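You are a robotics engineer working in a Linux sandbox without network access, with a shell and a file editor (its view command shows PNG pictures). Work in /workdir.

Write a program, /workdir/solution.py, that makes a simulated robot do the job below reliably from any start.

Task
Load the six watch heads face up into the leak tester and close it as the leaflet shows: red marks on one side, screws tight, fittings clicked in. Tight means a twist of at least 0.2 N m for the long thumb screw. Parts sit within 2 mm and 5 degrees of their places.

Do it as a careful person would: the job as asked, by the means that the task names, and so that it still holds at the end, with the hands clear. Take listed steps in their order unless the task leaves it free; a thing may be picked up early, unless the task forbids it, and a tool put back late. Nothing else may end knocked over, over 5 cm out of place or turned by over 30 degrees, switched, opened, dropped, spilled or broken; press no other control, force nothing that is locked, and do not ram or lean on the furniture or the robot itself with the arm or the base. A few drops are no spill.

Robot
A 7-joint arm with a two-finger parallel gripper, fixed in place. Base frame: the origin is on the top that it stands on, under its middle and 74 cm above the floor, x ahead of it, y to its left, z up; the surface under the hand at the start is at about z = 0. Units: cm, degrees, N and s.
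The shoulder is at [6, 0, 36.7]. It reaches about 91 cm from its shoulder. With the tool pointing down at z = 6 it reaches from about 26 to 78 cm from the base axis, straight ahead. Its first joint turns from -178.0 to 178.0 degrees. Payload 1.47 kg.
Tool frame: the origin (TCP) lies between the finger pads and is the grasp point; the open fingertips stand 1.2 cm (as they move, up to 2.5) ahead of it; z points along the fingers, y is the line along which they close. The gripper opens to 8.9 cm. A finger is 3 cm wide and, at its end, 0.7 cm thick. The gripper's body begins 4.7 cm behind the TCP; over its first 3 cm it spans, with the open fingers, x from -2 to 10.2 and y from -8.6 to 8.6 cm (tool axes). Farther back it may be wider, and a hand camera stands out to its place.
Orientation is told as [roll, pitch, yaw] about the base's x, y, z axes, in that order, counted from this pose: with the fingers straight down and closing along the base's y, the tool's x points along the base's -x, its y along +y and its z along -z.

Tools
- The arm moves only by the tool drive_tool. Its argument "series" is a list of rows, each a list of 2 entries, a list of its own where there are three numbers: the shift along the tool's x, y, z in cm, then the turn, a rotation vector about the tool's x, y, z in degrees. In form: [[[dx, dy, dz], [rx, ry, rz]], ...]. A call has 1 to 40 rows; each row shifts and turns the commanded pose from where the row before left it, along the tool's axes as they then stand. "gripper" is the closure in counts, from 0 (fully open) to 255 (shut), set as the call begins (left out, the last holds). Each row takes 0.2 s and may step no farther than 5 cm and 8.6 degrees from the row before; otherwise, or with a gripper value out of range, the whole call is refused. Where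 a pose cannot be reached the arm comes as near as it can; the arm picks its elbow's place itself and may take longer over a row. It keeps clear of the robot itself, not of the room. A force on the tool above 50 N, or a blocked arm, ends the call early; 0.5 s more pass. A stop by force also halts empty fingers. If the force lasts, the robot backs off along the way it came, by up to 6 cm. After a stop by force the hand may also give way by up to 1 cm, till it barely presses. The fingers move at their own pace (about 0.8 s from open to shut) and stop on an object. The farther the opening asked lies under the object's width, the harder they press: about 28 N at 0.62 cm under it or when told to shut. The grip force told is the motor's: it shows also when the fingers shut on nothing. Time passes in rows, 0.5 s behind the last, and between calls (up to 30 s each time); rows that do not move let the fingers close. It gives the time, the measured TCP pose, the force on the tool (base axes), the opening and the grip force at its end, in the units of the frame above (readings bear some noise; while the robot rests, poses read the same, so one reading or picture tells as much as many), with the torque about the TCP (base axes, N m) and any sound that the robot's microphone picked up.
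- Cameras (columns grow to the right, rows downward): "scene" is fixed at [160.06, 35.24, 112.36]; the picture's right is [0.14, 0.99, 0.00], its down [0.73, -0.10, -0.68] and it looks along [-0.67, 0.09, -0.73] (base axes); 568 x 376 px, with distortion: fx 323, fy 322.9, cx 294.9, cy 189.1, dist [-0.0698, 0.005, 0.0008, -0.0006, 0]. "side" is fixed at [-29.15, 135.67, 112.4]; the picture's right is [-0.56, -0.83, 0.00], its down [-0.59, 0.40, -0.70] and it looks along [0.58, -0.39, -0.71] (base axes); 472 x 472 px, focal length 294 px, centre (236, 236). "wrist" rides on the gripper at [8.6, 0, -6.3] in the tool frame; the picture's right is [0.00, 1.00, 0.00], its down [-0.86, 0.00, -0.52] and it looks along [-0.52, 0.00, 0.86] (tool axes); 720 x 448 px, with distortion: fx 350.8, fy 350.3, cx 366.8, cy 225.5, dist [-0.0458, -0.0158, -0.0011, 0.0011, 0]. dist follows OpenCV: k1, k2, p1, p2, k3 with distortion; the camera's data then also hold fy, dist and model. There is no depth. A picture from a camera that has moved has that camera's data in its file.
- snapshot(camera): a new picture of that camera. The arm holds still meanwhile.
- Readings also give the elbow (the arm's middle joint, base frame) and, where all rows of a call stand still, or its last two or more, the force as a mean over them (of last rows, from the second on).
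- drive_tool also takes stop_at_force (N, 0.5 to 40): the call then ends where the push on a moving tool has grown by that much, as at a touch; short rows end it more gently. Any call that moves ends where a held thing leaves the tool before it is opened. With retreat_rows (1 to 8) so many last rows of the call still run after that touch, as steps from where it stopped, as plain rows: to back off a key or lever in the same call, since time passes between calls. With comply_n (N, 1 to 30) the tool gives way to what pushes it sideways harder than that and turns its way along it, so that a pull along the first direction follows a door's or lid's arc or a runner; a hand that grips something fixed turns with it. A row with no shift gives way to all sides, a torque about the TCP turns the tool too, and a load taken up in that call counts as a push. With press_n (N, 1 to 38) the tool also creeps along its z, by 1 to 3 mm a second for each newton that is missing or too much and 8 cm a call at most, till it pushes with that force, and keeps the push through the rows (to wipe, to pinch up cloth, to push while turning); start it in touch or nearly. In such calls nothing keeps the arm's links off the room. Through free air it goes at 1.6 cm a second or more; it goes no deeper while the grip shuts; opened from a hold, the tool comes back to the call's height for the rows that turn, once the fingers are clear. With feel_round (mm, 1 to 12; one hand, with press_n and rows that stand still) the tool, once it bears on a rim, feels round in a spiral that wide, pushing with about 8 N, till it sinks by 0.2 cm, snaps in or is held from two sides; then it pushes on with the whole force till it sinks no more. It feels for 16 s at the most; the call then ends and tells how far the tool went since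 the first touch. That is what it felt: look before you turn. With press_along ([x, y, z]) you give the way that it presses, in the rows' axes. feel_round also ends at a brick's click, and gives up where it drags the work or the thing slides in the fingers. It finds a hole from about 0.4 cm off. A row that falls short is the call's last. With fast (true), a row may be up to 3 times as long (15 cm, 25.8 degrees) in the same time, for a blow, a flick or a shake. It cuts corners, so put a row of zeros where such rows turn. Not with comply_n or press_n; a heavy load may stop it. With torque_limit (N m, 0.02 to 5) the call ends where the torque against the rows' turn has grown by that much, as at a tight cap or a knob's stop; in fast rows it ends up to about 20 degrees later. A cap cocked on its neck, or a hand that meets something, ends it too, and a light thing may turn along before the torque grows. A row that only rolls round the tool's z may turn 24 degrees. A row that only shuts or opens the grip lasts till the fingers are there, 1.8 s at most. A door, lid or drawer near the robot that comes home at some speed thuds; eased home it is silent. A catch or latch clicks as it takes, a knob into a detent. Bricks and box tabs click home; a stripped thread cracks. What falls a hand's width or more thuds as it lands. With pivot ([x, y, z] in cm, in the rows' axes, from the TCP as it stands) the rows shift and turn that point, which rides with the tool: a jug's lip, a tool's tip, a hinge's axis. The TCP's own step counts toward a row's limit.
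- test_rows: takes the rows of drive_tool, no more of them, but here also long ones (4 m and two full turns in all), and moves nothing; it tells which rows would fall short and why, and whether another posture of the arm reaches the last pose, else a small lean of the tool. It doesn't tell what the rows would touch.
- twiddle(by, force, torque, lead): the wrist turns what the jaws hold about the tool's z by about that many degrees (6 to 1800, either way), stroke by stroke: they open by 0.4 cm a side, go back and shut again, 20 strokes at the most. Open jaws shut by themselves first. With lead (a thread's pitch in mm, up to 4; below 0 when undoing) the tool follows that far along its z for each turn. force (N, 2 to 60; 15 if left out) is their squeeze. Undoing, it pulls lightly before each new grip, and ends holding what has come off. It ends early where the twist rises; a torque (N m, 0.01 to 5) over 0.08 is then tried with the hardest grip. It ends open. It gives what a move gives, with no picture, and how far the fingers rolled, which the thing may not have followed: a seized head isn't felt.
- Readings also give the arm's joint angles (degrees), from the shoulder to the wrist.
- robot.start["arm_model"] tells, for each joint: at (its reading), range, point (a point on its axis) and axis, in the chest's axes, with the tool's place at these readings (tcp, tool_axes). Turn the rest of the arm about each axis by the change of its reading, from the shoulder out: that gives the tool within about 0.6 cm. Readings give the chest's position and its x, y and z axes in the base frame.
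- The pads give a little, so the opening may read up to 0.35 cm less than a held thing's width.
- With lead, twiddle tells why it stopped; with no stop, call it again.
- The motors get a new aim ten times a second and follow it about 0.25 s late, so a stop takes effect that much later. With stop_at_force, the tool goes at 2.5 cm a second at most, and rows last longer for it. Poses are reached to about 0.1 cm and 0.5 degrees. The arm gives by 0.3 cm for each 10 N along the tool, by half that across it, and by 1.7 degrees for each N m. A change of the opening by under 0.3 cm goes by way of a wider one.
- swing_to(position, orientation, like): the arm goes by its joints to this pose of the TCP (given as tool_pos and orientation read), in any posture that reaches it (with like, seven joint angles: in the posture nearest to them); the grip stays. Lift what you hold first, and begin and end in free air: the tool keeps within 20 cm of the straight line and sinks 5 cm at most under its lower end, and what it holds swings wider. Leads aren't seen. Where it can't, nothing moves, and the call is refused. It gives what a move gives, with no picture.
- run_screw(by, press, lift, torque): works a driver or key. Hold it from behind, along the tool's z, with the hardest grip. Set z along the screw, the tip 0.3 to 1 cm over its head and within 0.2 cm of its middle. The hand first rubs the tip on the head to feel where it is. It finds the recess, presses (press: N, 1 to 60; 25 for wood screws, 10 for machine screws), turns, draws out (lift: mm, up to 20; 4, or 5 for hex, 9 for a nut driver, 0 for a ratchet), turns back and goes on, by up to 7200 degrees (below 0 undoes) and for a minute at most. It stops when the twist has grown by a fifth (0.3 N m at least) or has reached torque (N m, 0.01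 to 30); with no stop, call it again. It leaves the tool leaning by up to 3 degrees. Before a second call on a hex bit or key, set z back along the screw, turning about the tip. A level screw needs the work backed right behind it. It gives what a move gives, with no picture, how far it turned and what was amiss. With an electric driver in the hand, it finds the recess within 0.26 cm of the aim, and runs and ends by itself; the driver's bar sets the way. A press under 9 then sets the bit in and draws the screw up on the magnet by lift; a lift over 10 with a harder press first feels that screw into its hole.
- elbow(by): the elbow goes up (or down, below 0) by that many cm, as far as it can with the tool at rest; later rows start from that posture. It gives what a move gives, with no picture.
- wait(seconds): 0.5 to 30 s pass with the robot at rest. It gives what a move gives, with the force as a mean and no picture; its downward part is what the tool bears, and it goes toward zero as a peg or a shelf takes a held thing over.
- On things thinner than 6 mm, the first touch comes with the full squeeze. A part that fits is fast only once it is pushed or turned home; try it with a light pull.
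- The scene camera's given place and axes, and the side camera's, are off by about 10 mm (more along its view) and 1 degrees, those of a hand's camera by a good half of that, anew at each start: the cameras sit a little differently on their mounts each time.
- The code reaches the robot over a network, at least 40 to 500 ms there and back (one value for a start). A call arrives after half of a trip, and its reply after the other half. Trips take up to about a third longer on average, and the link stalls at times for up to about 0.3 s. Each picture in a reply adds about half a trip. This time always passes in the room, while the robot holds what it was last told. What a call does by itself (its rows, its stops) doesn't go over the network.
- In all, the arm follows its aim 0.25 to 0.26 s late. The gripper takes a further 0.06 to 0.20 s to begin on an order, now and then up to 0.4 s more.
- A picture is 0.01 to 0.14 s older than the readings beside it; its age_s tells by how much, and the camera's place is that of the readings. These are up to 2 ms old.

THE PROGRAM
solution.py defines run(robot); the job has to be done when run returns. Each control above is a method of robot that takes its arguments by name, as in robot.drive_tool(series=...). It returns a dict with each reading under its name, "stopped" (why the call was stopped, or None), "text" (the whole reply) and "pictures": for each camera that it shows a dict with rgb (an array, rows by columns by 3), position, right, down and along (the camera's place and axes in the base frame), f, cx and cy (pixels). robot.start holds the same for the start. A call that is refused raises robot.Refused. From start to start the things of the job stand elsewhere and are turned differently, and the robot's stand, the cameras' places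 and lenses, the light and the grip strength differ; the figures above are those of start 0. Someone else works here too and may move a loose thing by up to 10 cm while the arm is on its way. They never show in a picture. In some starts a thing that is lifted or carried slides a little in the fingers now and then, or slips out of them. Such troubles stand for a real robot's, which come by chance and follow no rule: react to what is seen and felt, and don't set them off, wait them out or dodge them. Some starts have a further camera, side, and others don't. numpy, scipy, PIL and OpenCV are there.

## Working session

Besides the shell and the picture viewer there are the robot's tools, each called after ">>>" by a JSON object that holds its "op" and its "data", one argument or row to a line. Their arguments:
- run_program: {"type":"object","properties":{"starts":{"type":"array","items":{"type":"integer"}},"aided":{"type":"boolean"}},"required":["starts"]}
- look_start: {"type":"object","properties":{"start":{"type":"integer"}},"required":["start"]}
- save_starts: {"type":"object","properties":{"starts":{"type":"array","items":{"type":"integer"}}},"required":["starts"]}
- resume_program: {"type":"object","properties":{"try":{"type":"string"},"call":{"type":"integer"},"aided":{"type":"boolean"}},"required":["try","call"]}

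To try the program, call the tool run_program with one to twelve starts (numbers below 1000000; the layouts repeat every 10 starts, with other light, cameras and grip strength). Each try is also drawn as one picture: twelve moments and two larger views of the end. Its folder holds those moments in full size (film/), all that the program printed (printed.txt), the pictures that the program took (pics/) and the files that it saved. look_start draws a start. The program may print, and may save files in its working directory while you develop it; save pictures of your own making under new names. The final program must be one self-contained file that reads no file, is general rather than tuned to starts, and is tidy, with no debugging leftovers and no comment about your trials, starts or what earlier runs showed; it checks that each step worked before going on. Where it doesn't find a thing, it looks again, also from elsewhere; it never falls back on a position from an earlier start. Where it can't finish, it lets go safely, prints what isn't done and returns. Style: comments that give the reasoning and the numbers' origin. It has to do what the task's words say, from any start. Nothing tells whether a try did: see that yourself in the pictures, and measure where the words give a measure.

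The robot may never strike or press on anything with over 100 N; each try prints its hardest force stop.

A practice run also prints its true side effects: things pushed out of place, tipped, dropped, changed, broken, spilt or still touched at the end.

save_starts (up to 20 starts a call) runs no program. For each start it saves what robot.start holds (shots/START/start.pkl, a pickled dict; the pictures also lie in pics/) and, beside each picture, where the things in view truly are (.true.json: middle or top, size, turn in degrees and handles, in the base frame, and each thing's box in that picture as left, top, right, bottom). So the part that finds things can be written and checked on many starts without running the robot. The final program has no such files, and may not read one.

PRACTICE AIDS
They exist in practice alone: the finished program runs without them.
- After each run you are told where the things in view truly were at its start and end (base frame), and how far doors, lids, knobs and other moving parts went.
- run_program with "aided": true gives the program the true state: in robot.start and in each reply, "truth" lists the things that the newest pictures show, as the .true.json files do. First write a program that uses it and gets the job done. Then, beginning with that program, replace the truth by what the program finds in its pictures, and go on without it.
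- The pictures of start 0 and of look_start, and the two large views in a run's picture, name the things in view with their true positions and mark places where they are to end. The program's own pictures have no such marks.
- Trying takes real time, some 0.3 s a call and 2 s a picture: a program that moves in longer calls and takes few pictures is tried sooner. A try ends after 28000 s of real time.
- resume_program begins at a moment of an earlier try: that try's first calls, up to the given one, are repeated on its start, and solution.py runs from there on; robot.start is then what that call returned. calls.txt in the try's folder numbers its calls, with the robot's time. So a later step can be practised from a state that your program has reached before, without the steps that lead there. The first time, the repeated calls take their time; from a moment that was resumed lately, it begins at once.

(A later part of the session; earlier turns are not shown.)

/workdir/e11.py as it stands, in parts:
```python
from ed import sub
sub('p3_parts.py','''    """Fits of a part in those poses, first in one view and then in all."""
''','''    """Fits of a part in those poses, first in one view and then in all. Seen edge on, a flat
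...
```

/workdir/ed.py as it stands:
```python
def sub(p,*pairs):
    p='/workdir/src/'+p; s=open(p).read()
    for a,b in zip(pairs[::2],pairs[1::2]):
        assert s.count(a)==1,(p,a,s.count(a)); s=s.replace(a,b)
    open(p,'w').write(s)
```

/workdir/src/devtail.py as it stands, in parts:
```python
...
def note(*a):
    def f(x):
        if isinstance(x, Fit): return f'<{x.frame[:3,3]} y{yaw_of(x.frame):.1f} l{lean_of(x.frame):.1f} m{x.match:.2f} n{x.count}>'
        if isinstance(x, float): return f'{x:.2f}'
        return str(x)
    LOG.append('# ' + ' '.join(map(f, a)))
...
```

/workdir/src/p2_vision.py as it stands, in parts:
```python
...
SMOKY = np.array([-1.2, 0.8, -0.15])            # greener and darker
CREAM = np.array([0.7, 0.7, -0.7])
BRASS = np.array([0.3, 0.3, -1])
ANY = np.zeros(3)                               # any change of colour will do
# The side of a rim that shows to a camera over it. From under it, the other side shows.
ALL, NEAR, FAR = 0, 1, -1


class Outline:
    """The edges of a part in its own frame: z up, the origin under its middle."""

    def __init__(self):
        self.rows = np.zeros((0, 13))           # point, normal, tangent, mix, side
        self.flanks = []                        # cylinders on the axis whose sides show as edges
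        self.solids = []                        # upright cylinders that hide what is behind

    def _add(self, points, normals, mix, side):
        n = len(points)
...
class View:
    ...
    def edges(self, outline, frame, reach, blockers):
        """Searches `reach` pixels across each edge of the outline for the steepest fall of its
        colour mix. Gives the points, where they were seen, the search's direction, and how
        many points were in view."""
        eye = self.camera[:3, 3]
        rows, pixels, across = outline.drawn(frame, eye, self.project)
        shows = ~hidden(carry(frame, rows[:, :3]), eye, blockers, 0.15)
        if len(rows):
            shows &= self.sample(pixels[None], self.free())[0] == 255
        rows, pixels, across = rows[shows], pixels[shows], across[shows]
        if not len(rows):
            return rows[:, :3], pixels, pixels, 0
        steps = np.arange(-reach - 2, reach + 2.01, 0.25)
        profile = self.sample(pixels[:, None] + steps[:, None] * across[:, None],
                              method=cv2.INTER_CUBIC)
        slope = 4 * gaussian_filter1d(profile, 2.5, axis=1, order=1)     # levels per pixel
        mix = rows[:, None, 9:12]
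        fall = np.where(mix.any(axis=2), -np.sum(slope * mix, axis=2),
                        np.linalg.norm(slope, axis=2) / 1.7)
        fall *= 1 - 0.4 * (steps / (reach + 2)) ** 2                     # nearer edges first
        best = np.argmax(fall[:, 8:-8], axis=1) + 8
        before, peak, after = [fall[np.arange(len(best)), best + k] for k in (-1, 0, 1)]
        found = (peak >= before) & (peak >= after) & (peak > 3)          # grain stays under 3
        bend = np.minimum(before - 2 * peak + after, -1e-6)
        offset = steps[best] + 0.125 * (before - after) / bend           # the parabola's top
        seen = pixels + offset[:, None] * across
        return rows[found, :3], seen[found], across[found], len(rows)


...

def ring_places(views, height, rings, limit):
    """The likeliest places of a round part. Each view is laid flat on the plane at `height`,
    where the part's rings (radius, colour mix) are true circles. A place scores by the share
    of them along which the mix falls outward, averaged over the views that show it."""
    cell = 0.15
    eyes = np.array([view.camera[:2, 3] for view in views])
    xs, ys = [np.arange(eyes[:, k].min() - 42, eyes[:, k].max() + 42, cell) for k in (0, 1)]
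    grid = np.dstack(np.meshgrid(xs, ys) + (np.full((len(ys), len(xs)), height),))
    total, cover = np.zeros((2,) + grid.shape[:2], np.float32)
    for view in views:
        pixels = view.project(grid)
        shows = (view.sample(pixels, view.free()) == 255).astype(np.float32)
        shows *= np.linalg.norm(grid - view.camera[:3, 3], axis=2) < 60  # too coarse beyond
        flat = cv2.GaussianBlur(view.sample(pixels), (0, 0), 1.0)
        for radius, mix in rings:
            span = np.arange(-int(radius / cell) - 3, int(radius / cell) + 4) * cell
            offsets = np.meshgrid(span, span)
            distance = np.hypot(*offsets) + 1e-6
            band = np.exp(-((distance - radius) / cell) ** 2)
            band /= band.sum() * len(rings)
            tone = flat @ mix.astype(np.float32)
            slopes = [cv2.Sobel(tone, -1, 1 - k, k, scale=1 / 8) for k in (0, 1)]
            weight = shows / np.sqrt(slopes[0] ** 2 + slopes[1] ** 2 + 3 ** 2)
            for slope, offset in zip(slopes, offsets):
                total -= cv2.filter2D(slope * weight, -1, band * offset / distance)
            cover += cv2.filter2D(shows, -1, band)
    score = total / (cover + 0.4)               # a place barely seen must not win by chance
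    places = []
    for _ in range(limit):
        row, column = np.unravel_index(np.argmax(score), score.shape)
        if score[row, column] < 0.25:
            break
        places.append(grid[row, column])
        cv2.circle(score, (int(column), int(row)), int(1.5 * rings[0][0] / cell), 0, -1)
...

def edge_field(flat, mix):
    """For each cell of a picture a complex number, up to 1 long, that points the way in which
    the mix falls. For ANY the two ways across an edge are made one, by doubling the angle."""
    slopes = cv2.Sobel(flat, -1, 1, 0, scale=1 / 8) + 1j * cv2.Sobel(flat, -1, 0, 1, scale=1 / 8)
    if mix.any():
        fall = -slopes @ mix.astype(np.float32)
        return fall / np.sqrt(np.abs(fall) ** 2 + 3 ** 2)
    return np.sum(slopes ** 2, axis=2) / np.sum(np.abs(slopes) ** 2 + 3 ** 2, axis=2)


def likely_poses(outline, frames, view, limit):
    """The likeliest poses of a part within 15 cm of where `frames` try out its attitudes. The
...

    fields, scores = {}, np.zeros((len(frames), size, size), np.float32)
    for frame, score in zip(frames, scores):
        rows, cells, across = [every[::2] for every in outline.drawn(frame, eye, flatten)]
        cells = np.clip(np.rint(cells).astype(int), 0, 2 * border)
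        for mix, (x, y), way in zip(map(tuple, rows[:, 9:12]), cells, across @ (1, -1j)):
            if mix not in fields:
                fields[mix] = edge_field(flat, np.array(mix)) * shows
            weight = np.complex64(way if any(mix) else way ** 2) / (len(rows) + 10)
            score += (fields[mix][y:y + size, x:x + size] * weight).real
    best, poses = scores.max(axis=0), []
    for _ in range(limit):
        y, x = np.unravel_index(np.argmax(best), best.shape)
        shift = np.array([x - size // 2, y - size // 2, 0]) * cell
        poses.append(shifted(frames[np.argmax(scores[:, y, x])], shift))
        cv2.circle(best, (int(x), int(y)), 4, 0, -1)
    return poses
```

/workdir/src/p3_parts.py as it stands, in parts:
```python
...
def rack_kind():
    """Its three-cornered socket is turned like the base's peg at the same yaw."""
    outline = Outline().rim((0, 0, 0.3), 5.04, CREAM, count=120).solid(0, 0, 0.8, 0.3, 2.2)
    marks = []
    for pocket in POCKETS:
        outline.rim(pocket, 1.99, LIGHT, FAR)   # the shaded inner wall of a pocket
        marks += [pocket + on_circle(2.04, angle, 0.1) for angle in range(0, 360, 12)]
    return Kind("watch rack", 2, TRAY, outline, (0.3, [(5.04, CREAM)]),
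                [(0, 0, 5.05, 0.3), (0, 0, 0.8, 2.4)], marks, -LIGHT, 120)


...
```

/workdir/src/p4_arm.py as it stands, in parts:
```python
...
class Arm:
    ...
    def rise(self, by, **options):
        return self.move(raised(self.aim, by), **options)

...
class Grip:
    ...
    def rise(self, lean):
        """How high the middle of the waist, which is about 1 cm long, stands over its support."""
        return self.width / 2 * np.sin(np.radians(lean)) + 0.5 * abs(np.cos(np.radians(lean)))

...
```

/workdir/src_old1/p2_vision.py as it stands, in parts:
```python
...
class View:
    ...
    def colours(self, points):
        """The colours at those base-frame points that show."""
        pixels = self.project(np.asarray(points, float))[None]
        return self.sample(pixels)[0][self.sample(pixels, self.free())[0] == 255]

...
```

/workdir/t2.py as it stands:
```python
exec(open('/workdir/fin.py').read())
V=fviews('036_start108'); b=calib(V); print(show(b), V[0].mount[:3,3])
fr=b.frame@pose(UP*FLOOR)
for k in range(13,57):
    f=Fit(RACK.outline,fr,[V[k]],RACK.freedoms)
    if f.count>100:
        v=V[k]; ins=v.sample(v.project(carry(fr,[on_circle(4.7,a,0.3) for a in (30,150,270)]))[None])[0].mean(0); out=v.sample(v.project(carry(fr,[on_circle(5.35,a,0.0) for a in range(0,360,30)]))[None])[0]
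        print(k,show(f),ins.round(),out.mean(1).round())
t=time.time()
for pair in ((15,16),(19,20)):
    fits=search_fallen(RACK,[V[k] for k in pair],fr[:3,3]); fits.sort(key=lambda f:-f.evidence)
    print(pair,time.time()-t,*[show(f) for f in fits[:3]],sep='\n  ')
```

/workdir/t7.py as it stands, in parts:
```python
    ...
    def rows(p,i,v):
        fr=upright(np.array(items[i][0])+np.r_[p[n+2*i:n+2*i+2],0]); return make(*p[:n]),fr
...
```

```bash
cd /workdir && cat sv.py; sed -n 60,200p dev.py; cat dropbig.py; grep -l "hunt watch rack" runs/*/log.txt; nproc
```

```text
import sys,pickle,cv2,numpy as np,glob
# sv.py run cols scale crop(l,t,r,b or -) numbers...
d=sorted(glob.glob('/workdir/runs/%s*'%sys.argv[1]))[-1]; cols=int(sys.argv[2]); sc=float(sys.argv[3]); crop=sys.argv[4]
ims=[]
for n in sys.argv[5:]:
    im=pickle.load(open(f'{d}/s{int(n):04d}.pkl','rb'))['pic']['rgb'][:,:,::-1]
    if crop!='-':
        l,t,r,b=map(int,crop.split(',')); im=im[t:b,l:r]
    im=cv2.resize(im,None,fx=sc,fy=sc,interpolation=cv2.INTER_CUBIC if sc>1 else cv2.INTER_AREA).copy()
    cv2.putText(im,n,(4,16),0,.55,(0,255,255),2); ims.append(im)
while len(ims)%cols: ims.append(ims[0]*0)
cv2.imwrite('/workdir/v/m.png',np.vstack([np.hstack(ims[i:i+cols]) for i in range(0,len(ims),cols)]))
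            out.append((kind,v,upright(p,float(m.group(2))),last))
    return out
PLAN=(0,1,2,3,4,5,6); DROPPED=(RACK,TUBE); TIMES=1; LATE=0.45
# practice harness: each small part is let fall once on its way; a failed part is skipped
import random, os
PLAN = globals().get('PLAN', (0, 1, 2, 4, 5, 6, 7, 8, 9, 10))
DROPPED = globals().get('DROPPED', (HEAD, SCREW, PUMP, VALVE, GAUGE))
FLIP = globals().get('FLIP', 0); TIMES = globals().get('TIMES', 1); HEADS = globals().get('HEADS', 3)
_follow, _bring, _install, _steps = Arm.follow, Job.bring, Job.install, Job.steps
RNG = random.Random(); _load = Job.load_rack
def follow(self, poses, rest=0, **o):
    kind = self.__dict__.pop('doom', None)
    if kind is None or len(poses) < 3: return _follow(self, poses, rest, **o)
    k = RNG.randrange(max(1, int(len(poses) * globals().get('LATE', 0))), len(poses) - 1)
    _follow(self, poses[:k])
    if kind is HEAD and RNG.random() < FLIP:
        t = polar(self.aim); t[2] = max(t[2] + 4, 11); t[4] = 55 if t[1] > 35 else -40
        _follow(self, arc(self.aim, from_polar(t))); poses = poses[:k] + [self.aim]
    note('DROP', kind.name, self.tool[:3, 3])
    _follow(self, poses[k:k + 3], gripper=int((9 - GRIPS[kind].width - 1) / 0.0357))
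    return _follow(self, poses[k + 3:], rest=3, gripper=255)
def bring(self, goal, entry, holder):
    if self.held.kind in DROPPED and getattr(self.held, 'dropped', 0) < TIMES:
        self.held.dropped = getattr(self.held, 'dropped', 0) + 1; self.arm.doom = self.held.kind
    return _bring(self, goal, entry, holder)
def install(self, part, holder, seat, insert):
    try:
        _install(self, part, holder, seat, insert); note('OK', part.kind.name)
    except Trouble as t:
        note('FAIL', part.kind.name, t, traceback.format_exc()[-300:].replace('\n', ' '))
        if self.held: self.release(part.kind)
        part.fitted = True; part.frame = pose((100, 100, 0))
    return part
def steps(self):
    S = _steps(self)
    def guard(k):
        def go():
            if k not in PLAN: return
            try: S[k][1]()
            except Trouble as t: note('FAIL step', k, t)
        return go
    return [(n, guard(k)) for k, (n, _) in enumerate(S)]
def tighten(self):
    for n in (0, 1, 2, 3):
        if self.screws[n].frame[0, 3] < 99 and n < 2: self.drive_screw(n, 2900)
def load_rack(self, level):
    _load(self, level)
Arm.follow, Job.bring, Job.install, Job.steps, Job.tighten, Job.load_rack = follow, bring, install, steps, tighten, load_rack

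_next = Job.next_part
def next_part(self, kind):
    # pretend that the tester has been moved, by spoiling what is believed of it
    n = self.__dict__['asked'] = self.__dict__.get('asked', 0) + 1
    if n in (3, 12):
        b = self.base.frame; shift = upright(b[:3, 3] + on_circle(RNG.uniform(2, 4), RNG.uniform(0, 360)), yaw_of(b) + RNG.uniform(-10, 10)) @ inverse(b)
        note('SPOIL', (shift @ b)[:3, 3], yaw_of(shift @ b))
        for part in [self.base] + [p for p in self.parts if p.fitted]: part.frame = shift @ part.frame
    return _next(self, kind)
Job.next_part = next_part
runs/016_start3/log.txt
runs/028_start66/log.txt
runs/028_start67/log.txt
runs/029_start70/log.txt
runs/029_start71/log.txt
runs/029_start75/log.txt
runs/029_start77/log.txt
runs/035_start74/log.txt
runs/035_start81/log.txt
runs/035_start95/log.txt
runs/035_start97/log.txt
2
```

```bash
cd /workdir && cat > e17.py <<'E'
from ed import sub
sub('p2_vision.py',
'''CREAM = np.array([0.7, 0.7, -0.7])
BRASS = np.array([0.3, 0.3, -1])
ANY = np.zeros(3)                               # any change of colour will do
''','''BRASS = np.array([0.3, 0.3, -1])
# These two may fall or rise. Cream is yellower than grey or glaring steel, but less so than wood.
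TINT = np.array([0.7, 0.7, -1.4])
ANY = np.zeros(3)                               # any change of colour will do
''',
'''class Outline:
''','''def two_way(mix):
    return np.all(mix == TINT, axis=-1) | np.all(mix == ANY, axis=-1)


class Outline:
''',
'''        fall *= 1 - 0.4''','''        fall = np.where(two_way(mix), np.abs(fall), fall)
        fall *= 1 - 0.4''',
'''def edge_field(flat, mix):
    """For each cell of a picture a complex number, up to 1 long, that points the way in which
    the mix falls. For ANY the two ways across an edge are made one, by doubling the angle."""
    slopes = cv2.Sobel(flat, -1, 1, 0, scale=1 / 8) + 1j * cv2.Sobel(flat, -1, 0, 1, scale=1 / 8)
    if mix.any():
        fall = -slopes @ mix.astype(np.float32)
        return fall / np.sqrt(np.abs(fall) ** 2 + 3 ** 2)
    return np.sum(slopes ** 2, axis=2) / np.sum(np.abs(slopes) ** 2 + 3 ** 2, axis=2)


''','',
'''def ring_places(''','''def folded(way, mix):
    """Doubling the angle of a complex number makes the two ways across an edge one."""
    return way ** 2 if two_way(mix) else way


def edge_field(flat, mix):
    """For each cell of a picture a complex number, up to 1 long, that points the way in which
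    the mix falls."""
    slopes = cv2.Sobel(flat, -1, 1, 0, scale=1 / 8) + 1j * cv2.Sobel(flat, -1, 0, 1, scale=1 / 8)
    if mix.any():
        fall = -slopes @ mix.astype(np.float32)
        return folded(fall / np.sqrt(np.abs(fall) ** 2 + 3 ** 2), mix)
    return np.sum(slopes ** 2, axis=2) / np.sum(np.abs(slopes) ** 2 + 3 ** 2, axis=2)


def ring_places(''',
'''            offsets = np.meshgrid(span, span)
            distance = np.hypot(*offsets) + 1e-6
''','''            offsets = span + 1j * span[:, None]
            distance = np.abs(offsets) + 1e-6
''',
'''            tone = flat @ mix.astype(np.float32)
            slopes = [cv2.Sobel(tone, -1, 1 - k, k, scale=1 / 8) for k in (0, 1)]
            weight = shows / np.sqrt(slopes[0] ** 2 + slopes[1] ** 2 + 3 ** 2)
            for slope, offset in zip(slopes, offsets):
                total -= cv2.filter2D(slope * weight, -1, band * offset / distance)
''','''            field, outward = edge_field(flat, mix) * shows, folded(offsets / distance, mix) * band
            total += cv2.filter2D(field.real, -1, outward.real)
            total += cv2.filter2D(field.imag, -1, outward.imag)
''',
'''np.complex64(way if any(mix) else way ** 2)''','''np.complex64(folded(way, mix))''')
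sub('p3_parts.py','5.04, CREAM, count=120','5.04, TINT, count=120','[(5.04, CREAM)]','[(5.04, TINT)]')
E
python3 e17.py && python3 t2.py | cut -c1-80
```

```text
[50.976 -9.069  0.   ] yaw 179.99 lean 0.00 match 0.97 n 1860 [-0.037 -0.263 -0.
14 [50.997 -9.091  1.2  ] yaw 179.98 lean 0.00 match 0.91 n 119 [145. 136. 116.]
15 [51.013 -9.038  1.2  ] yaw -179.94 lean 0.00 match 0.96 n 204 [188. 175. 147.
16 [51.016 -9.034  1.2  ] yaw -179.93 lean 0.00 match 0.96 n 203 [210. 196. 167.
17 [50.987 -9.054  1.2  ] yaw 179.93 lean 0.00 match 0.88 n 190 [193. 178. 149.]
18 [51.03  -9.043  1.2  ] yaw 179.79 lean 0.00 match 0.98 n 139 [186. 174. 146.]
19 [51.013 -9.04   1.2  ] yaw -179.98 lean 0.00 match 0.95 n 205 [196. 183. 154.
20 [50.999 -9.005  1.2  ] yaw -179.96 lean 0.00 match 0.97 n 203 [192. 179. 152.
21 [51.021 -9.035  1.2  ] yaw -179.80 lean 0.00 match 0.91 n 201 [196. 182. 151.
22 [51.014 -9.033  1.2  ] yaw -179.92 lean 0.00 match 0.97 n 201 [196. 181. 153.
24 [50.997 -9.065  1.2  ] yaw -179.84 lean 0.00 match 0.91 n 138 [163. 154. 135.
25 [51.014 -9.054  1.2  ] yaw -179.82 lean 0.00 match 0.96 n 225 [212. 199. 171.
26 [51.01  -9.029  1.2  ] yaw -179.91 lean 0.00 match 0.98 n 205 [212. 199. 171.
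27 [50.997 -9.032  1.2  ] yaw -179.98 lean 0.00 match 0.97 n 209 [195. 182. 154.
28 [51.02  -9.035  1.2  ] yaw -179.94 lean 0.00 match 0.94 n 205 [206. 192. 164.
29 [51.06  -8.988  1.2  ] yaw -179.94 lean 0.00 match 0.89 n 134 [126. 117.  98.
31 [51.019 -9.042  1.2  ] yaw -179.96 lean 0.00 match 0.92 n 205 [175. 163. 137.
32 [51.025 -9.013  1.2  ] yaw -179.96 lean 0.00 match 0.96 n 203 [201. 187. 159.
33 [50.998 -9.046  1.2  ] yaw 179.77 lean 0.00 match 0.93 n 198 [224. 207. 175.]
34 [51.013 -9.021  1.2  ] yaw 179.95 lean 0.00 match 0.94 n 200 [203. 188. 160.]
35 [51.027 -9.024  1.2  ] yaw -179.71 lean 0.00 match 0.89 n 126 [153. 145. 125.
37 [51.    -9.024  1.2  ] yaw -179.98 lean 0.00 match 0.93 n 205 [192. 178. 150.
38 [51.011 -9.029  1.2  ] yaw -179.97 lean 0.00 match 0.97 n 203 [217. 202. 173.
40 [50.998 -9.136  1.2  ] yaw 179.79 lean 0.00 match 0.89 n 113 [145. 135. 115.]
41 [50.987 -9.047  1.2  ] yaw -179.93 lean 0.00 match 0.96 n 206 [187. 175. 147.
42 [51.016 -9.032  1.2  ] yaw -179.86 lean 0.00 match 0.96 n 203 [195. 181. 154.
43 [50.997 -9.045  1.2  ] yaw -179.90 lean 0.00 match 0.92 n 201 [182. 169. 140.
44 [51.017 -9.012  1.2  ] yaw 179.98 lean 0.00 match 0.96 n 201 [185. 172. 146.]
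45 [50.991 -9.029  1.2  ] yaw -179.95 lean 0.00 match 0.97 n 154 [199. 186. 159.
46 [51.022 -9.046  1.2  ] yaw -179.95 lean 0.00 match 0.95 n 197 [220. 208. 180.
48 [51.006 -9.067  1.2  ] yaw 179.96 lean 0.00 match 0.91 n 194 [222. 210. 182.]
49 [51.02  -9.061  1.2  ] yaw -179.81 lean 0.00 match 0.95 n 211 [193. 180. 153.
50 [51.033 -9.013  1.2  ] yaw -179.81 lean 0.00 match 0.94 n 205 [202. 189. 162.
53 [51.025 -9.032  1.2  ] yaw -179.85 lean 0.00 match 0.93 n 205 [205. 191. 160.
54 [51.014 -9.034  1.2  ] yaw -179.86 lean 0.00 match 0.98 n 203 [204. 190. 162.
55 [51.038 -9.045  1.2  ] yaw 180.00 lean 0.00 match 0.96 n 197 [208. 196. 168.]
56 [51.073 -9.06   1.2  ] yaw -179.97 lean 0.00 match 0.94 n 195 [209. 196. 168.
(15, 16)
  6.641495704650879
  [51.013 -9.033  1.186] yaw 60.09 lean 0.23 match 0.96 n 408
  [51.013 -9.033  1.186] yaw 60.09 lean 0.23 match 0.96 n 408
  [51.013 -9.033  1.186] yaw -59.91 lean 0.23 match 0.96 n 408
(19, 20)
  14.055413246154785
  [51.007 -9.021  1.201] yaw -59.97 lean 0.13 match 0.96 n 408
  [51.007 -9.021  1.201] yaw -59.97 lean 0.14 match 0.96 n 408
  [51.007 -9.021  1.201] yaw 60.03 lean 0.12 match 0.96 n 408
```

```bash
cd /workdir && cat > t3.py <<'E'
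import sys,glob,pickle,re,time,json
def load(dirn):
    g={}; exec(''.join(open(f).read() for f in sorted(glob.glob(f'/workdir/{dirn}/p[0-9]*.py')))+"\ndef note(*a): pass",g); return g
O,N=load('src_old6'),load('src')
import numpy as np, cv2
np.set_printoptions(suppress=True,precision=2,linewidth=200)
def views(g,d,idx,mount):
    out=[]
    for i in idx:
        s=pickle.load(open(f'{d}/s{i:04d}.pkl','rb')); out.append(g['View'](s['pic'],s['w'],mount))
    return out
mode=sys.argv[1]
for d in sorted(glob.glob('/workdir/runs/0[123]*')):
    try: L=open(d+'/log.txt').read().split('\n'); mount=pickle.load(open(sorted(glob.glob(d+'/state*.pkl'))[-1],'rb'))['st']['mount']
    except Exception: continue
    if int(d.split('/')[-1][:3])<(26 if mode!='hunt' else 0): continue
    snaps=[]
    for l in L:
        if re.fullmatch(r'\d+ snap',l): snaps.append(int(l.split()[0]))
        if mode=='survey' and l.startswith('# survey watch rack') and len(snaps)>=4:
            row=[]
            for g in (O,N):
                V=views(g,d,snaps[-4:],mount); t=time.time()
                row.append(np.array([f.score for f in g['search'](g['RACK'],V)[:4]]))
            same=[]
            for k in ('HEAD','GAUGE','TUBE'):
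                a,b=[np.array([f.frame[:2,3] for f in g['search'](g[k],views(g,d,snaps[-4:],mount))[:g[k].number]]) for g in (O,N)]
                same.append(float(np.abs(a-b).max().round(3)))
            print(d[-12:],*row,same,flush=True)
        m=re.match(r'# hunt watch rack \[([^]]*)\]',l)
        if mode=='hunt' and m and len(snaps)>=2:
            place=np.array(m.group(1).split(),float); print(d[-12:],snaps[-2:],place)
            for g in (O,N):
                fits=sorted(g['search_fallen'](g['RACK'],views(g,d,snaps[-2:],mount),place),key=lambda f:-f.evidence)
                seen=[]; s=''
                for f in fits:
                    if f.evidence>20 and all(np.linalg.norm(f.frame[:3,3]-p)>1.5 for p in seen) and len(seen)<3:
                        seen.append(f.frame[:3,3]); s+=f" {f.frame[:3,3]} l{g['lean_of'](f.frame):.0f} s{f.score:.2f} e{f.evidence} |"
                print('    ',s,flush=True)
E
(timeout 570 python3 t3.py survey > v/survey.txt 2>&1 &  timeout 570 python3 t3.py hunt > v/hunt.txt 2>&1; wait); cat v/survey.txt v/hunt.txt
```

```text
/026_start50 [0.89 0.89 0.3  0.24] [0.93 0.91 0.25 0.23] [0.0, 0.0, 0.0]
/026_start51 [0.9  0.88 0.3  0.19] [0.92 0.88 0.23 0.16] [0.0, 0.0, 0.0]
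/027_start52 [0.9  0.87 0.29 0.21] [0.91 0.89 0.21 0.11] [0.0, 0.0, 0.0]
/027_start53 [0.9  0.89 0.28 0.28] [0.92 0.9  0.23 0.18] [0.0, 0.0, 0.0]
/028_start60 [0.9  0.86 0.3  0.2 ] [0.93 0.9  0.18 0.16] [0.0, 0.0, 0.0]
/028_start61 [0.87 0.86 0.28 0.19] [0.88 0.88 0.24 0.2 ] [0.0, 0.0, 0.0]
/028_start62 [0.89 0.88 0.31 0.21] [0.9  0.89 0.17 0.12] [0.0, 0.0, 0.0]
/028_start63 [0.89 0.88 0.34 0.33] [0.92 0.91 0.2  0.14] [0.0, 0.0, 0.0]
/028_start64 [0.88 0.88 0.27 0.26] [0.91 0.9  0.26 0.15] [0.0, 0.0, 0.0]
/028_start65 [0.87 0.84 0.28 0.16] [0.89 0.89 0.21 0.14] [0.0, 0.0, 0.0]
/028_start66 [0.89 0.88 0.32 0.28] [0.91 0.91 0.27 0.27] [0.0, 0.0, 0.0]
/028_start67 [0.88 0.87 0.3  0.15] [0.9  0.89 0.14] [0.0, 0.0, 0.0]
/028_start68 [0.87 0.86 0.28 0.25] [0.89 0.88 0.23 0.22] [0.0, 0.0, 0.0]
/028_start69 [0.9  0.88 0.3  0.24] [0.94 0.9  0.26 0.23] [0.0, 0.0, 0.0]
/029_start70 [0.89 0.88 0.38 0.27] [0.93 0.9  0.18 0.14] [0.0, 0.0, 0.0]
/029_start71 [0.9  0.88 0.28 0.21] [0.91 0.89 0.22 0.13] [0.0, 0.0, 0.0]
/029_start75 [0.89 0.85 0.28 0.17] [0.9  0.88 0.18 0.1 ] [0.0, 0.0, 0.0]
/029_start77 [0.89 0.88 0.16 0.15] [0.92 0.91 0.12] [0.0, 0.0, 0.0]
/030_start72 [0.89 0.89 0.29 0.18] [0.87 0.78 0.28 0.24] [0.0, 0.0, 0.0]
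/030_start73 [0.9  0.87 0.29 0.29] [0.92 0.91 0.16] [0.0, 0.0, 0.0]
/030_start85 [0.88 0.82 0.28 0.2 ] [0.9  0.87 0.15 0.14] [0.0, 0.0, 0.0]
/030_start87 [0.88 0.81 0.19 0.17] [0.91 0.83 0.13] [0.0, 0.0, 0.0]
/035_start74 [0.87 0.86 0.29 0.24] [0.9  0.89 0.24 0.14] [0.0, 0.0, 0.0]
/035_start81 [0.88 0.87 0.21 0.17] [0.9  0.87 0.2  0.2 ] [0.0, 0.0, 0.0]
/035_start95 [0.88 0.88 0.32 0.15] [0.91 0.89 0.16 0.13] [0.0, 0.0, 0.0]
/035_start97 [0.89 0.85 0.28 0.17] [0.9  0.86 0.16] [0.0, 0.0, 0.0]
s/016_start3 [36, 39] [72.24  3.98  0.6 ]
      [70.01  1.92  0.58] l0 s0.89 e348 | [86.64  3.66  0.58] l0 s0.89 e280 |
      [70.03  1.93  0.59] l1 s0.92 e368 | [86.63  3.66  0.59] l0 s0.90 e286 |
/028_start66 [134, 137] [84.99  1.53  0.  ]
      [49.02 -9.85 -0.15] l3 s0.57 e27 |
      [70.29 -6.8   4.54] l58 s0.56 e43 | [48.99 -9.87 -0.11] l4 s0.60 e30 | [56.8  -6.74  5.92] l4 s0.56 e25 |
/028_start66 [150, 152] [75.01 -3.13  0.  ]
      [69.92 -6.73  4.19] l48 s0.79 e246 | [51.89 -8.86  1.88] l2 s0.62 e42 | [53.7  -8.46  3.55] l3 s0.55 e29 |
      [69.92 -6.75  4.18] l47 s0.81 e262 | [50.77 -9.01  0.73] l1 s0.58 e35 |
/028_start66 [165, 167] [61.37 -7.31  0.  ]
      [69.91 -6.75  4.1 ] l47 s0.75 e220 |
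      [69.91 -6.75  4.11] l47 s0.80 e258 | [51.06 -8.96  1.16] l0 s0.54 e54 |
/028_start66 [176, 179] [26.05 -6.95  0.  ]
      [ 7.12 -0.32  9.5 ] l10 s0.65 e39 | [49.65 -9.07  2.84] l2 s0.55 e37 |
     
/028_start67 [134, 137] [76.03 -9.79  0.6 ]
      [74.25 -7.42  0.61] l0 s0.88 e335 | [44.95  6.52  2.94] l12 s0.52 e24 | [49.08  4.54  5.67] l9 s0.52 e23 |
      [74.26 -7.43  0.63] l0 s0.91 e360 | [44.36  6.82  2.57] l14 s0.55 e31 | [45.85  6.1   3.52] l12 s0.55 e30 |
/029_start70 [48, 51] [72.14  3.6   0.  ]
      [86.49  3.17  0.57] l0 s0.89 e333 | [54.96 -7.61  2.07] l4 s0.81 e151 |
      [86.48  3.18  0.58] l0 s0.90 e339 | [54.9  -7.64  1.97] l3 s0.80 e146 |
/029_start70 [73, 75] [55.07 -7.55  0.  ]
      [52.64 -8.38  1.84] l0 s0.65 e142 | [86.96  3.53 -0.31] l2 s0.64 e37 | [86.12  2.82  1.14] l3 s0.61 e33 |
      [52.64 -8.37  1.81] l1 s0.83 e296 | [86.71  3.33 -0.06] l3 s0.65 e38 | [86.01  2.74  1.21] l3 s0.65 e37 |
/029_start70 [119, 122] [86.46  3.02  0.  ]
      [83.69  1.48  0.62] l1 s0.86 e326 | [49.58 -9.75  0.14] l2 s0.56 e25 | [51.5  -8.97  1.63] l1 s0.53 e23 |
      [83.69  1.48  0.63] l1 s0.87 e336 | [49.56 -9.77  0.1 ] l2 s0.55 e24 | [51.44 -9.01  1.57] l1 s0.55 e24 |
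/029_start70 [145, 148] [83.59  1.5   0.  ]
      [74.67 -3.16  3.32] l33 s0.88 e296 | [49.64 -9.82  0.24] l5 s0.65 e40 | [51.33 -9.15  1.7 ] l4 s0.63 e37 |
      [74.67 -3.17  3.31] l33 s0.89 e306 | [49.55 -9.84  0.24] l5 s0.62 e36 | [52.76 -8.46  3.01] l4 s0.59 e31 |
/029_start71 [48, 51] [ 12.9  -48.76   0.  ]
      [ 14.84 -47.93   0.6 ] l0 s0.90 e358 | [ -1.39 -47.31   0.63] l0 s0.86 e272 |
      [ 14.84 -47.94   0.61] l0 s0.93 e382 | [ -1.37 -47.33   0.64] l0 s0.90 e301 |
/029_start71 [72, 75] [ 14.83 -47.93   0.  ]
      [ 24.25 -43.6    1.55] l12 s0.89 e346 | [ -1.44 -47.3    0.6 ] l0 s0.87 e260 |
      [ 24.25 -43.6    1.55] l12 s0.83 e292 | [ -1.42 -47.31   0.61] l1 s0.89 e278 |
/029_start71 [118, 121] [ -1.23 -47.18   0.  ]
      [  6.27 -47.61   0.65] l0 s0.89 e350 |
      [  6.27 -47.61   0.64] l0 s0.92 e371 | [ 14.26 -36.14   7.2 ] l2 s0.55 e40 |
/029_start71 [142, 145] [  6.26 -47.61   0.  ]
      [  6.31 -47.7    0.6 ] l0 s0.90 e358 | [ 34.03 -36.16   1.18] l0 s0.64 e41 | [ 33.33 -36.94   2.3 ] l3 s0.61 e35 |
      [  6.31 -47.7    0.6 ] l1 s0.92 e377 | [ 34.01 -36.17   1.18] l1 s0.65 e43 |
/029_start75 [50, 52] [ 45.19 -46.92   0.  ]
      [ 42.87 -40.26   0.6 ] l0 s0.86 e313 | [ 45.85 -61.38   0.61] l0 s0.87 e259 |
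      [ 45.85 -61.38   0.61] l1 s0.88 e265 | [ 42.87 -40.27   0.59] l1 s0.75 e226 |
/029_start75 [74, 77] [ 42.85 -40.3    0.  ]
      [ 40.03 -34.38   1.55] l19 s0.85 e310 | [ 45.87 -61.38   0.62] l0 s0.82 e155 |
      [ 45.88 -61.35   0.65] l1 s0.83 e161 | [ 40.04 -34.39   1.58] l19 s0.65 e148 |
/029_start75 [155, 158] [ 45.64 -61.22   0.  ]
      [ 41.04 -37.16   0.91] l4 s0.76 e96 | [ 41.36 -38.34   1.96] l2 s0.69 e75 | [ 35.17 -23.71  -0.22] l4 s0.64 e48 |
      [ 41.09 -37.29   1.02] l4 s0.75 e94 | [ 36.03 -26.64   1.68] l4 s0.69 e56 | [ 36.56 -28.3    2.73] l2 s0.68 e54 |
/029_start75 [180, 183] [ 41.11 -37.3    0.  ]
      [ 36.1  -34.15   1.23] l16 s0.81 e279 | [ 35.88 -26.     1.25] l1 s0.70 e157 |
      [ 35.9  -26.02   1.25] l1 s0.70 e152 |
/029_start77 [49, 52] [64.88 -0.44  0.  ]
      [64.87 -0.36  0.59] l1 s0.89 e351 | [75.93 -9.79  0.62] l0 s0.87 e265 |
      [64.88 -0.37  0.59] l1 s0.91 e366 | [75.93 -9.78  0.6 ] l1 s0.90 e287 |
/029_start77 [73, 76] [64.83 -0.4   0.  ]
      [75.94 -9.8   0.6 ] l0 s0.88 e266 | [52.22  4.3   1.65] l19 s0.84 e260 |
      [75.94 -9.79  0.58] l1 s0.90 e282 | [52.29  4.27  1.71] l20 s0.72 e176 |
/029_start77 [115, 118] [76.02 -9.61  0.  ]
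      [42.91  7.48  0.66] l2 s0.66 e57 | [46.34  5.86  2.97] l1 s0.59 e39 | [52.09  0.32  3.24] l10 s0.61 e38 |
      [50.28  4.02  5.58] l1 s0.58 e36 | [47.72  5.2   3.94] l3 s0.51 e23 |
/029_start77 [120, 123] [63.78 -0.46  0.  ]
      [49.57  1.28  1.15] l15 s0.85 e246 | [43.84  7.04  1.32] l0 s0.66 e75 |
      [49.62  1.27  1.18] l15 s0.65 e115 | [43.77  7.1   1.24] l1 s0.64 e69 |
/029_start77 [145, 147] [49.64  1.3   0.  ]
      [46.7   4.3   2.47] l18 s0.75 e231 |
      [46.7   4.31  2.46] l17 s0.58 e89 | [43.76  7.02  1.21] l1 s0.52 e39 |
/035_start74 [48, 51] [72.67  0.82  0.  ]
      [87.14  0.63  0.56] l0 s0.90 e304 | [63.56 -4.53  0.43] l5 s0.84 e271 |
      [87.13  0.63  0.56] l1 s0.91 e310 | [63.6  -4.52  0.48] l4 s0.83 e263 |
/035_start74 [186, 189] [87.08  0.76  0.  ]
      [59.95 -8.59  1.46] l15 s0.71 e59 | [62.65 -6.81  4.58] l9 s0.62 e38 | [63.62 -6.19  5.86] l8 s0.57 e30 |
     
/035_start81 [47, 50] [ 12.97 -48.58   0.  ]
      [ 24.55 -43.58   1.61] l12 s0.88 e308 | [ -1.38 -47.31   0.61] l0 s0.85 e264 |
      [ -1.36 -47.32   0.62] l1 s0.88 e283 | [ 24.54 -43.58   1.62] l12 s0.77 e224 |
/035_start81 [186, 189] [ -1.4  -47.33   0.  ]
      [ 26.46 -40.53   1.58] l16 s0.68 e60 |
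      [ 26.33 -40.49   1.59] l14 s0.54 e30 | [ 14.1  -36.13   7.34] l2 s0.50 e21 |
/035_start95 [50, 52] [ 45.18 -46.99   0.  ]
      [ 41.57 -36.36   1.58] l12 s0.85 e279 | [ 45.84 -61.43   0.61] l0 s0.87 e247 | [ 35.65 -26.5    0.93] l3 s0.53 e27 |
      [ 45.84 -61.42   0.6 ] l1 s0.89 e258 | [ 41.58 -36.38   1.6 ] l12 s0.82 e257 |
/035_start95 [192, 195] [ 45.76 -61.36   0.  ]
      [ 42.8  -41.97   0.7 ] l0 s0.78 e130 |
      [ 42.84 -42.13   0.83] l0 s0.83 e155 |
/035_start97 [49, 52] [65.   -0.42  0.  ]
      [53.09  5.11  1.94] l17 s0.86 e273 | [75.95 -9.75  0.65] l0 s0.89 e271 |
      [75.94 -9.75  0.64] l1 s0.90 e275 | [53.12  5.11  1.96] l17 s0.74 e186 |
```

```bash
cd /workdir && cat > e18.py <<'E'
from ed import sub
sub('p2_vision.py',
'''def two_way(mix):
    return np.all(mix == TINT, axis=-1) | np.all(mix == ANY, axis=-1)
''','''def is_tint(mix):
    return np.all(mix == TINT, axis=-1, keepdims=True)


def shadeless(colours):
    """Colours brought to one middling brightness, except for the darkest, which are all grain."""
    return 170 * colours / (colours.mean(axis=-1, keepdims=True) + 30)
''',
'''        slope = 4 * gaussian_filter1d(profile, 2.5, axis=1, order=1)     # levels per pixel
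        mix = rows[:, None, 9:12]
''','''        mix = rows[:, None, 9:12]
        profile = np.where(is_tint(mix), shadeless(profile), profile)
        slope = 4 * gaussian_filter1d(profile, 2.5, axis=1, order=1)     # levels per pixel
''',
'np.where(two_way(mix), np.abs','np.where(is_tint(mix)[..., 0], np.abs',
'way ** 2 if two_way(mix) else way','way ** 2 if is_tint(mix) or not any(mix) else way',
'''    the mix falls."""
''','''    the mix falls."""
    flat = shadeless(flat) if is_tint(mix) else flat
''')
E
python3 e18.py && sed -i "s/for g in (O,N):\n                fits/XX/" t3.py && python3 - <<'E'
s=open('/workdir/t3.py').read()
s=s.replace("""            for g in (O,N):
                fits=sorted""","""            for g in (N,):
                fits=sorted""").replace("if mode=='hunt' and m and len(snaps)>=2:","if mode=='hunt' and m and len(snaps)>=2 and hash_ok(d):")
s=s.replace("mode=sys.argv[1]","mode=sys.argv[1]\nhash_ok=lambda d: len(sys.argv)<3 or any(k in d for k in sys.argv[2].split(','))")
open('/workdir/t3.py','w').write(s)
E
(timeout 570 python3 t3.py hunt 029_start75,029_start77,028 > v/h1.txt 2>&1 &  (timeout 570 python3 t3.py hunt 035,029_start71,029_start70 > v/h2.txt 2>&1;  python3 t2.py | cut -c1-80 > v/h3.txt); wait); cat v/h1.txt v/h2.txt v/h3.txt
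```

```text
/028_start66 [134, 137] [84.99  1.53  0.  ]
      [70.6  -6.64  4.96] l57 s0.56 e42 | [51.28 -9.09  1.48] l2 s0.55 e25 |
/028_start66 [150, 152] [75.01 -3.13  0.  ]
      [69.97 -6.74  4.23] l47 s0.78 e241 |
/028_start66 [165, 167] [61.37 -7.31  0.  ]
      [69.89 -6.74  4.25] l47 s0.76 e232 | [51.18 -8.95  1.39] l2 s0.57 e70 |
/028_start66 [176, 179] [26.05 -6.95  0.  ]
      [50.7  -9.09  2.  ] l3 s0.59 e46 |
/028_start67 [134, 137] [76.03 -9.79  0.6 ]
      [74.31 -7.47  0.73] l2 s0.81 e279 | [48.84  4.86  5.42] l9 s0.54 e28 | [51.18  3.73  7.04] l9 s0.51 e21 |
/029_start75 [50, 52] [ 45.19 -46.92   0.  ]
      [ 42.92 -40.36   0.72] l1 s0.84 e304 | [ 45.88 -61.29   0.75] l1 s0.85 e249 |
/029_start75 [74, 77] [ 42.85 -40.3    0.  ]
      [ 40.04 -34.4    1.59] l19 s0.79 e262 | [ 45.94 -61.07   0.98] l1 s0.81 e153 |
/029_start75 [155, 158] [ 45.64 -61.22   0.  ]
      [ 41.14 -37.44   1.07] l5 s0.73 e87 | [ 41.52 -38.79   2.23] l4 s0.66 e67 | [ 36.5  -27.46   2.28] l4 s0.66 e51 |
/029_start75 [180, 183] [ 41.11 -37.3    0.  ]
      [ 36.11 -34.17   1.24] l16 s0.69 e178 | [ 35.94 -26.13   1.45] l2 s0.57 e69 |
/029_start77 [49, 52] [64.88 -0.44  0.  ]
      [64.91 -0.37  0.68] l2 s0.91 e363 | [75.9  -9.74  0.68] l1 s0.88 e275 |
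/029_start77 [73, 76] [64.83 -0.4   0.  ]
      [75.92 -9.75  0.67] l1 s0.89 e277 | [52.32  4.26  1.76] l20 s0.78 e211 |
/029_start77 [115, 118] [76.02 -9.61  0.  ]
      [44.52  6.84  1.85] l7 s0.55 e31 | [46.91  5.72  3.43] l5 s0.51 e23 | [48.63  4.91  4.57] l3 s0.51 e23 |
/029_start77 [120, 123] [63.78 -0.46  0.  ]
      [49.64  1.27  1.23] l15 s0.72 e163 | [43.78  7.19  1.26] l2 s0.56 e40 |
/029_start77 [145, 147] [49.64  1.3   0.  ]
      [46.73  4.29  2.49] l17 s0.68 e172 | [43.78  7.01  1.23] l2 s0.54 e50 |
/029_start70 [48, 51] [72.14  3.6   0.  ]
      [86.42  3.19  0.72] l1 s0.81 e266 | [54.97 -7.69  2.04] l2 s0.57 e48 |
/029_start70 [73, 75] [55.07 -7.55  0.  ]
      [52.66 -8.36  1.82] l1 s0.77 e242 | [85.95  2.81  1.15] l2 s0.64 e37 | [84.53  1.58  3.55] l8 s0.61 e32 |
/029_start70 [119, 122] [86.46  3.02  0.  ]
      [83.78  1.49  0.99] l1 s0.81 e289 | [49.62 -9.96  0.13] l4 s0.58 e28 | [51.52 -9.18  1.56] l2 s0.57 e27 |
/029_start70 [145, 148] [83.59  1.5   0.  ]
      [74.82 -3.14  3.54] l33 s0.81 e250 |
/029_start71 [48, 51] [ 12.9  -48.76   0.  ]
      [ 14.82 -48.     0.74] l1 s0.88 e338 | [ -1.29 -47.38   0.76] l1 s0.91 e307 |
/029_start71 [72, 75] [ 14.83 -47.93   0.  ]
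      [ 24.2  -43.65   1.65] l13 s0.83 e294 | [ -1.35 -47.33   0.69] l2 s0.88 e271 |
/029_start71 [118, 121] [ -1.23 -47.18   0.  ]
      [  6.21 -47.66   0.74] l1 s0.89 e344 | [ 14.31 -36.05   7.08] l2 s0.55 e37 |
/029_start71 [142, 145] [  6.26 -47.61   0.  ]
      [  6.3  -47.75   0.72] l2 s0.86 e326 | [ 33.67 -36.34   1.38] l2 s0.69 e49 |
/035_start74 [48, 51] [72.67  0.82  0.  ]
      [63.7  -4.51  0.58] l4 s0.82 e261 | [87.06  0.64  0.7 ] l2 s0.83 e255 |
/035_start74 [186, 189] [87.08  0.76  0.  ]
      [60.96 -8.01  2.87] l18 s0.58 e35 | [62.75 -6.87  5.12] l13 s0.58 e34 | [63.78 -6.18  6.28] l10 s0.51 e22 |
/035_start81 [47, 50] [ 12.97 -48.58   0.  ]
      [ -1.26 -47.37   0.78] l2 s0.85 e263 | [ 24.45 -43.66   1.83] l14 s0.71 e177 |
/035_start81 [186, 189] [ -1.4  -47.33   0.  ]
      [ 26.2  -40.68   1.88] l18 s0.67 e59 | [ 14.11 -36.08   7.25] l2 s0.51 e22 |
/035_start95 [50, 52] [ 45.18 -46.99   0.  ]
      [ 41.6  -36.43   1.66] l14 s0.80 e242 | [ 45.86 -61.35   0.72] l1 s0.85 e236 |
/035_start95 [192, 195] [ 45.76 -61.36   0.  ]
      [ 42.88 -42.28   0.94] l1 s0.81 e148 |
/035_start97 [49, 52] [65.   -0.42  0.  ]
      [75.91 -9.7   0.74] l1 s0.90 e279 | [53.16  5.08  2.02] l18 s0.81 e235 |
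/035_start97 [235, 238] [75.86 -9.64  0.  ]
      [55.2   3.75  2.01] l12 s0.72 e80 | [56.54  3.    3.25] l9 s0.63 e53 |
[50.976 -9.069  0.   ] yaw 179.99 lean 0.00 match 0.97 n 1860 [-0.037 -0.263 -0.
14 [51.039 -9.275  1.2  ] yaw 178.49 lean 0.00 match 0.51 n 122 [145. 136. 116.]
15 [51.003 -9.046  1.2  ] yaw -179.93 lean 0.00 match 0.94 n 204 [188. 175. 147.
16 [51.008 -9.03   1.2  ] yaw -179.93 lean 0.00 match 0.95 n 203 [210. 196. 167.
17 [51.    -9.036  1.2  ] yaw 179.92 lean 0.00 match 0.45 n 190 [193. 178. 149.]
18 [51.083 -9.047  1.2  ] yaw 179.93 lean 0.00 match 0.76 n 139 [186. 174. 146.]
19 [51.    -9.053  1.2  ] yaw 179.98 lean 0.00 match 0.94 n 205 [196. 183. 154.]
20 [50.994 -9.     1.2  ] yaw -179.96 lean 0.00 match 0.95 n 203 [192. 179. 152.
21 [51.008 -9.048  1.2  ] yaw -179.88 lean 0.00 match 0.89 n 200 [196. 182. 151.
22 [51.003 -9.029  1.2  ] yaw -179.92 lean 0.00 match 0.94 n 201 [196. 181. 153.
24 [50.963 -9.046  1.2  ] yaw 179.76 lean 0.00 match 0.82 n 138 [163. 154. 135.]
25 [50.993 -9.068  1.2  ] yaw -179.79 lean 0.00 match 0.90 n 225 [212. 199. 171.
26 [51.01  -9.035  1.2  ] yaw -179.90 lean 0.00 match 0.92 n 205 [212. 199. 171.
27 [50.982 -9.042  1.2  ] yaw -179.98 lean 0.00 match 0.97 n 209 [195. 182. 154.
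28 [51.019 -9.034  1.2  ] yaw -179.94 lean 0.00 match 0.91 n 205 [206. 192. 164.
29 [51.212 -8.91   1.2  ] yaw 179.90 lean 0.00 match 0.55 n 139 [126. 117.  98.]
31 [51.008 -9.053  1.2  ] yaw -179.95 lean 0.00 match 0.93 n 205 [175. 163. 137.
32 [51.019 -9.011  1.2  ] yaw -179.97 lean 0.00 match 0.97 n 203 [201. 187. 159.
33 [50.999 -9.037  1.2  ] yaw 179.73 lean 0.00 match 0.88 n 199 [224. 207. 175.]
34 [51.005 -9.024  1.2  ] yaw 179.92 lean 0.00 match 0.94 n 200 [203. 188. 160.]
35 [50.895 -8.926  1.2  ] yaw 179.66 lean 0.00 match 0.48 n 131 [153. 145. 125.]
37 [50.991 -9.032  1.2  ] yaw -179.96 lean 0.00 match 0.92 n 205 [192. 178. 150.
38 [51.01  -9.023  1.2  ] yaw -179.97 lean 0.00 match 0.97 n 203 [217. 202. 173.
40 [51.066 -9.312  1.2  ] yaw 177.87 lean 0.00 match 0.53 n 114 [145. 135. 115.]
41 [50.971 -9.059  1.2  ] yaw -179.82 lean 0.00 match 0.94 n 206 [187. 175. 147.
42 [51.011 -9.027  1.2  ] yaw -179.86 lean 0.00 match 0.96 n 203 [195. 181. 154.
43 [50.993 -9.058  1.2  ] yaw -179.83 lean 0.00 match 0.90 n 201 [182. 169. 140.
44 [51.011 -9.002  1.2  ] yaw 179.96 lean 0.00 match 0.97 n 201 [185. 172. 146.]
45 [50.994 -8.956  1.2  ] yaw 179.69 lean 0.00 match 0.68 n 155 [199. 186. 159.]
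46 [51.03  -9.061  1.2  ] yaw -179.96 lean 0.00 match 0.91 n 197 [220. 208. 180.
48 [50.976 -9.102  1.2  ] yaw -179.98 lean 0.00 match 0.53 n 194 [222. 210. 182.
49 [51.002 -9.073  1.2  ] yaw -179.73 lean 0.00 match 0.94 n 211 [193. 180. 153.
50 [51.033 -9.017  1.2  ] yaw -179.82 lean 0.00 match 0.93 n 205 [202. 189. 162.
53 [51.012 -9.041  1.2  ] yaw -179.75 lean 0.00 match 0.93 n 205 [205. 191. 160.
54 [51.008 -9.032  1.2  ] yaw -179.86 lean 0.00 match 0.96 n 203 [204. 190. 162.
55 [51.021 -9.059  1.2  ] yaw -179.98 lean 0.00 match 0.93 n 197 [208. 196. 168.
56 [51.048 -9.077  1.2  ] yaw -179.91 lean 0.00 match 0.96 n 195 [209. 196. 168.
(15, 16)
  10.26189136505127
  [51.001 -9.032  1.171] yaw 60.12 lean 0.48 match 0.94 n 408
  [51.001 -9.032  1.168] yaw 60.13 lean 0.56 match 0.94 n 408
  [51.    -9.032  1.168] yaw 60.11 lean 0.46 match 0.94 n 408
(19, 20)
  20.47973656654358
  [50.997 -9.025  1.209] yaw 60.05 lean 0.40 match 0.92 n 408
  [50.997 -9.025  1.209] yaw 60.05 lean 0.41 match 0.92 n 408
  [50.997 -9.025  1.208] yaw 60.05 lean 0.40 match 0.92 n 408
```

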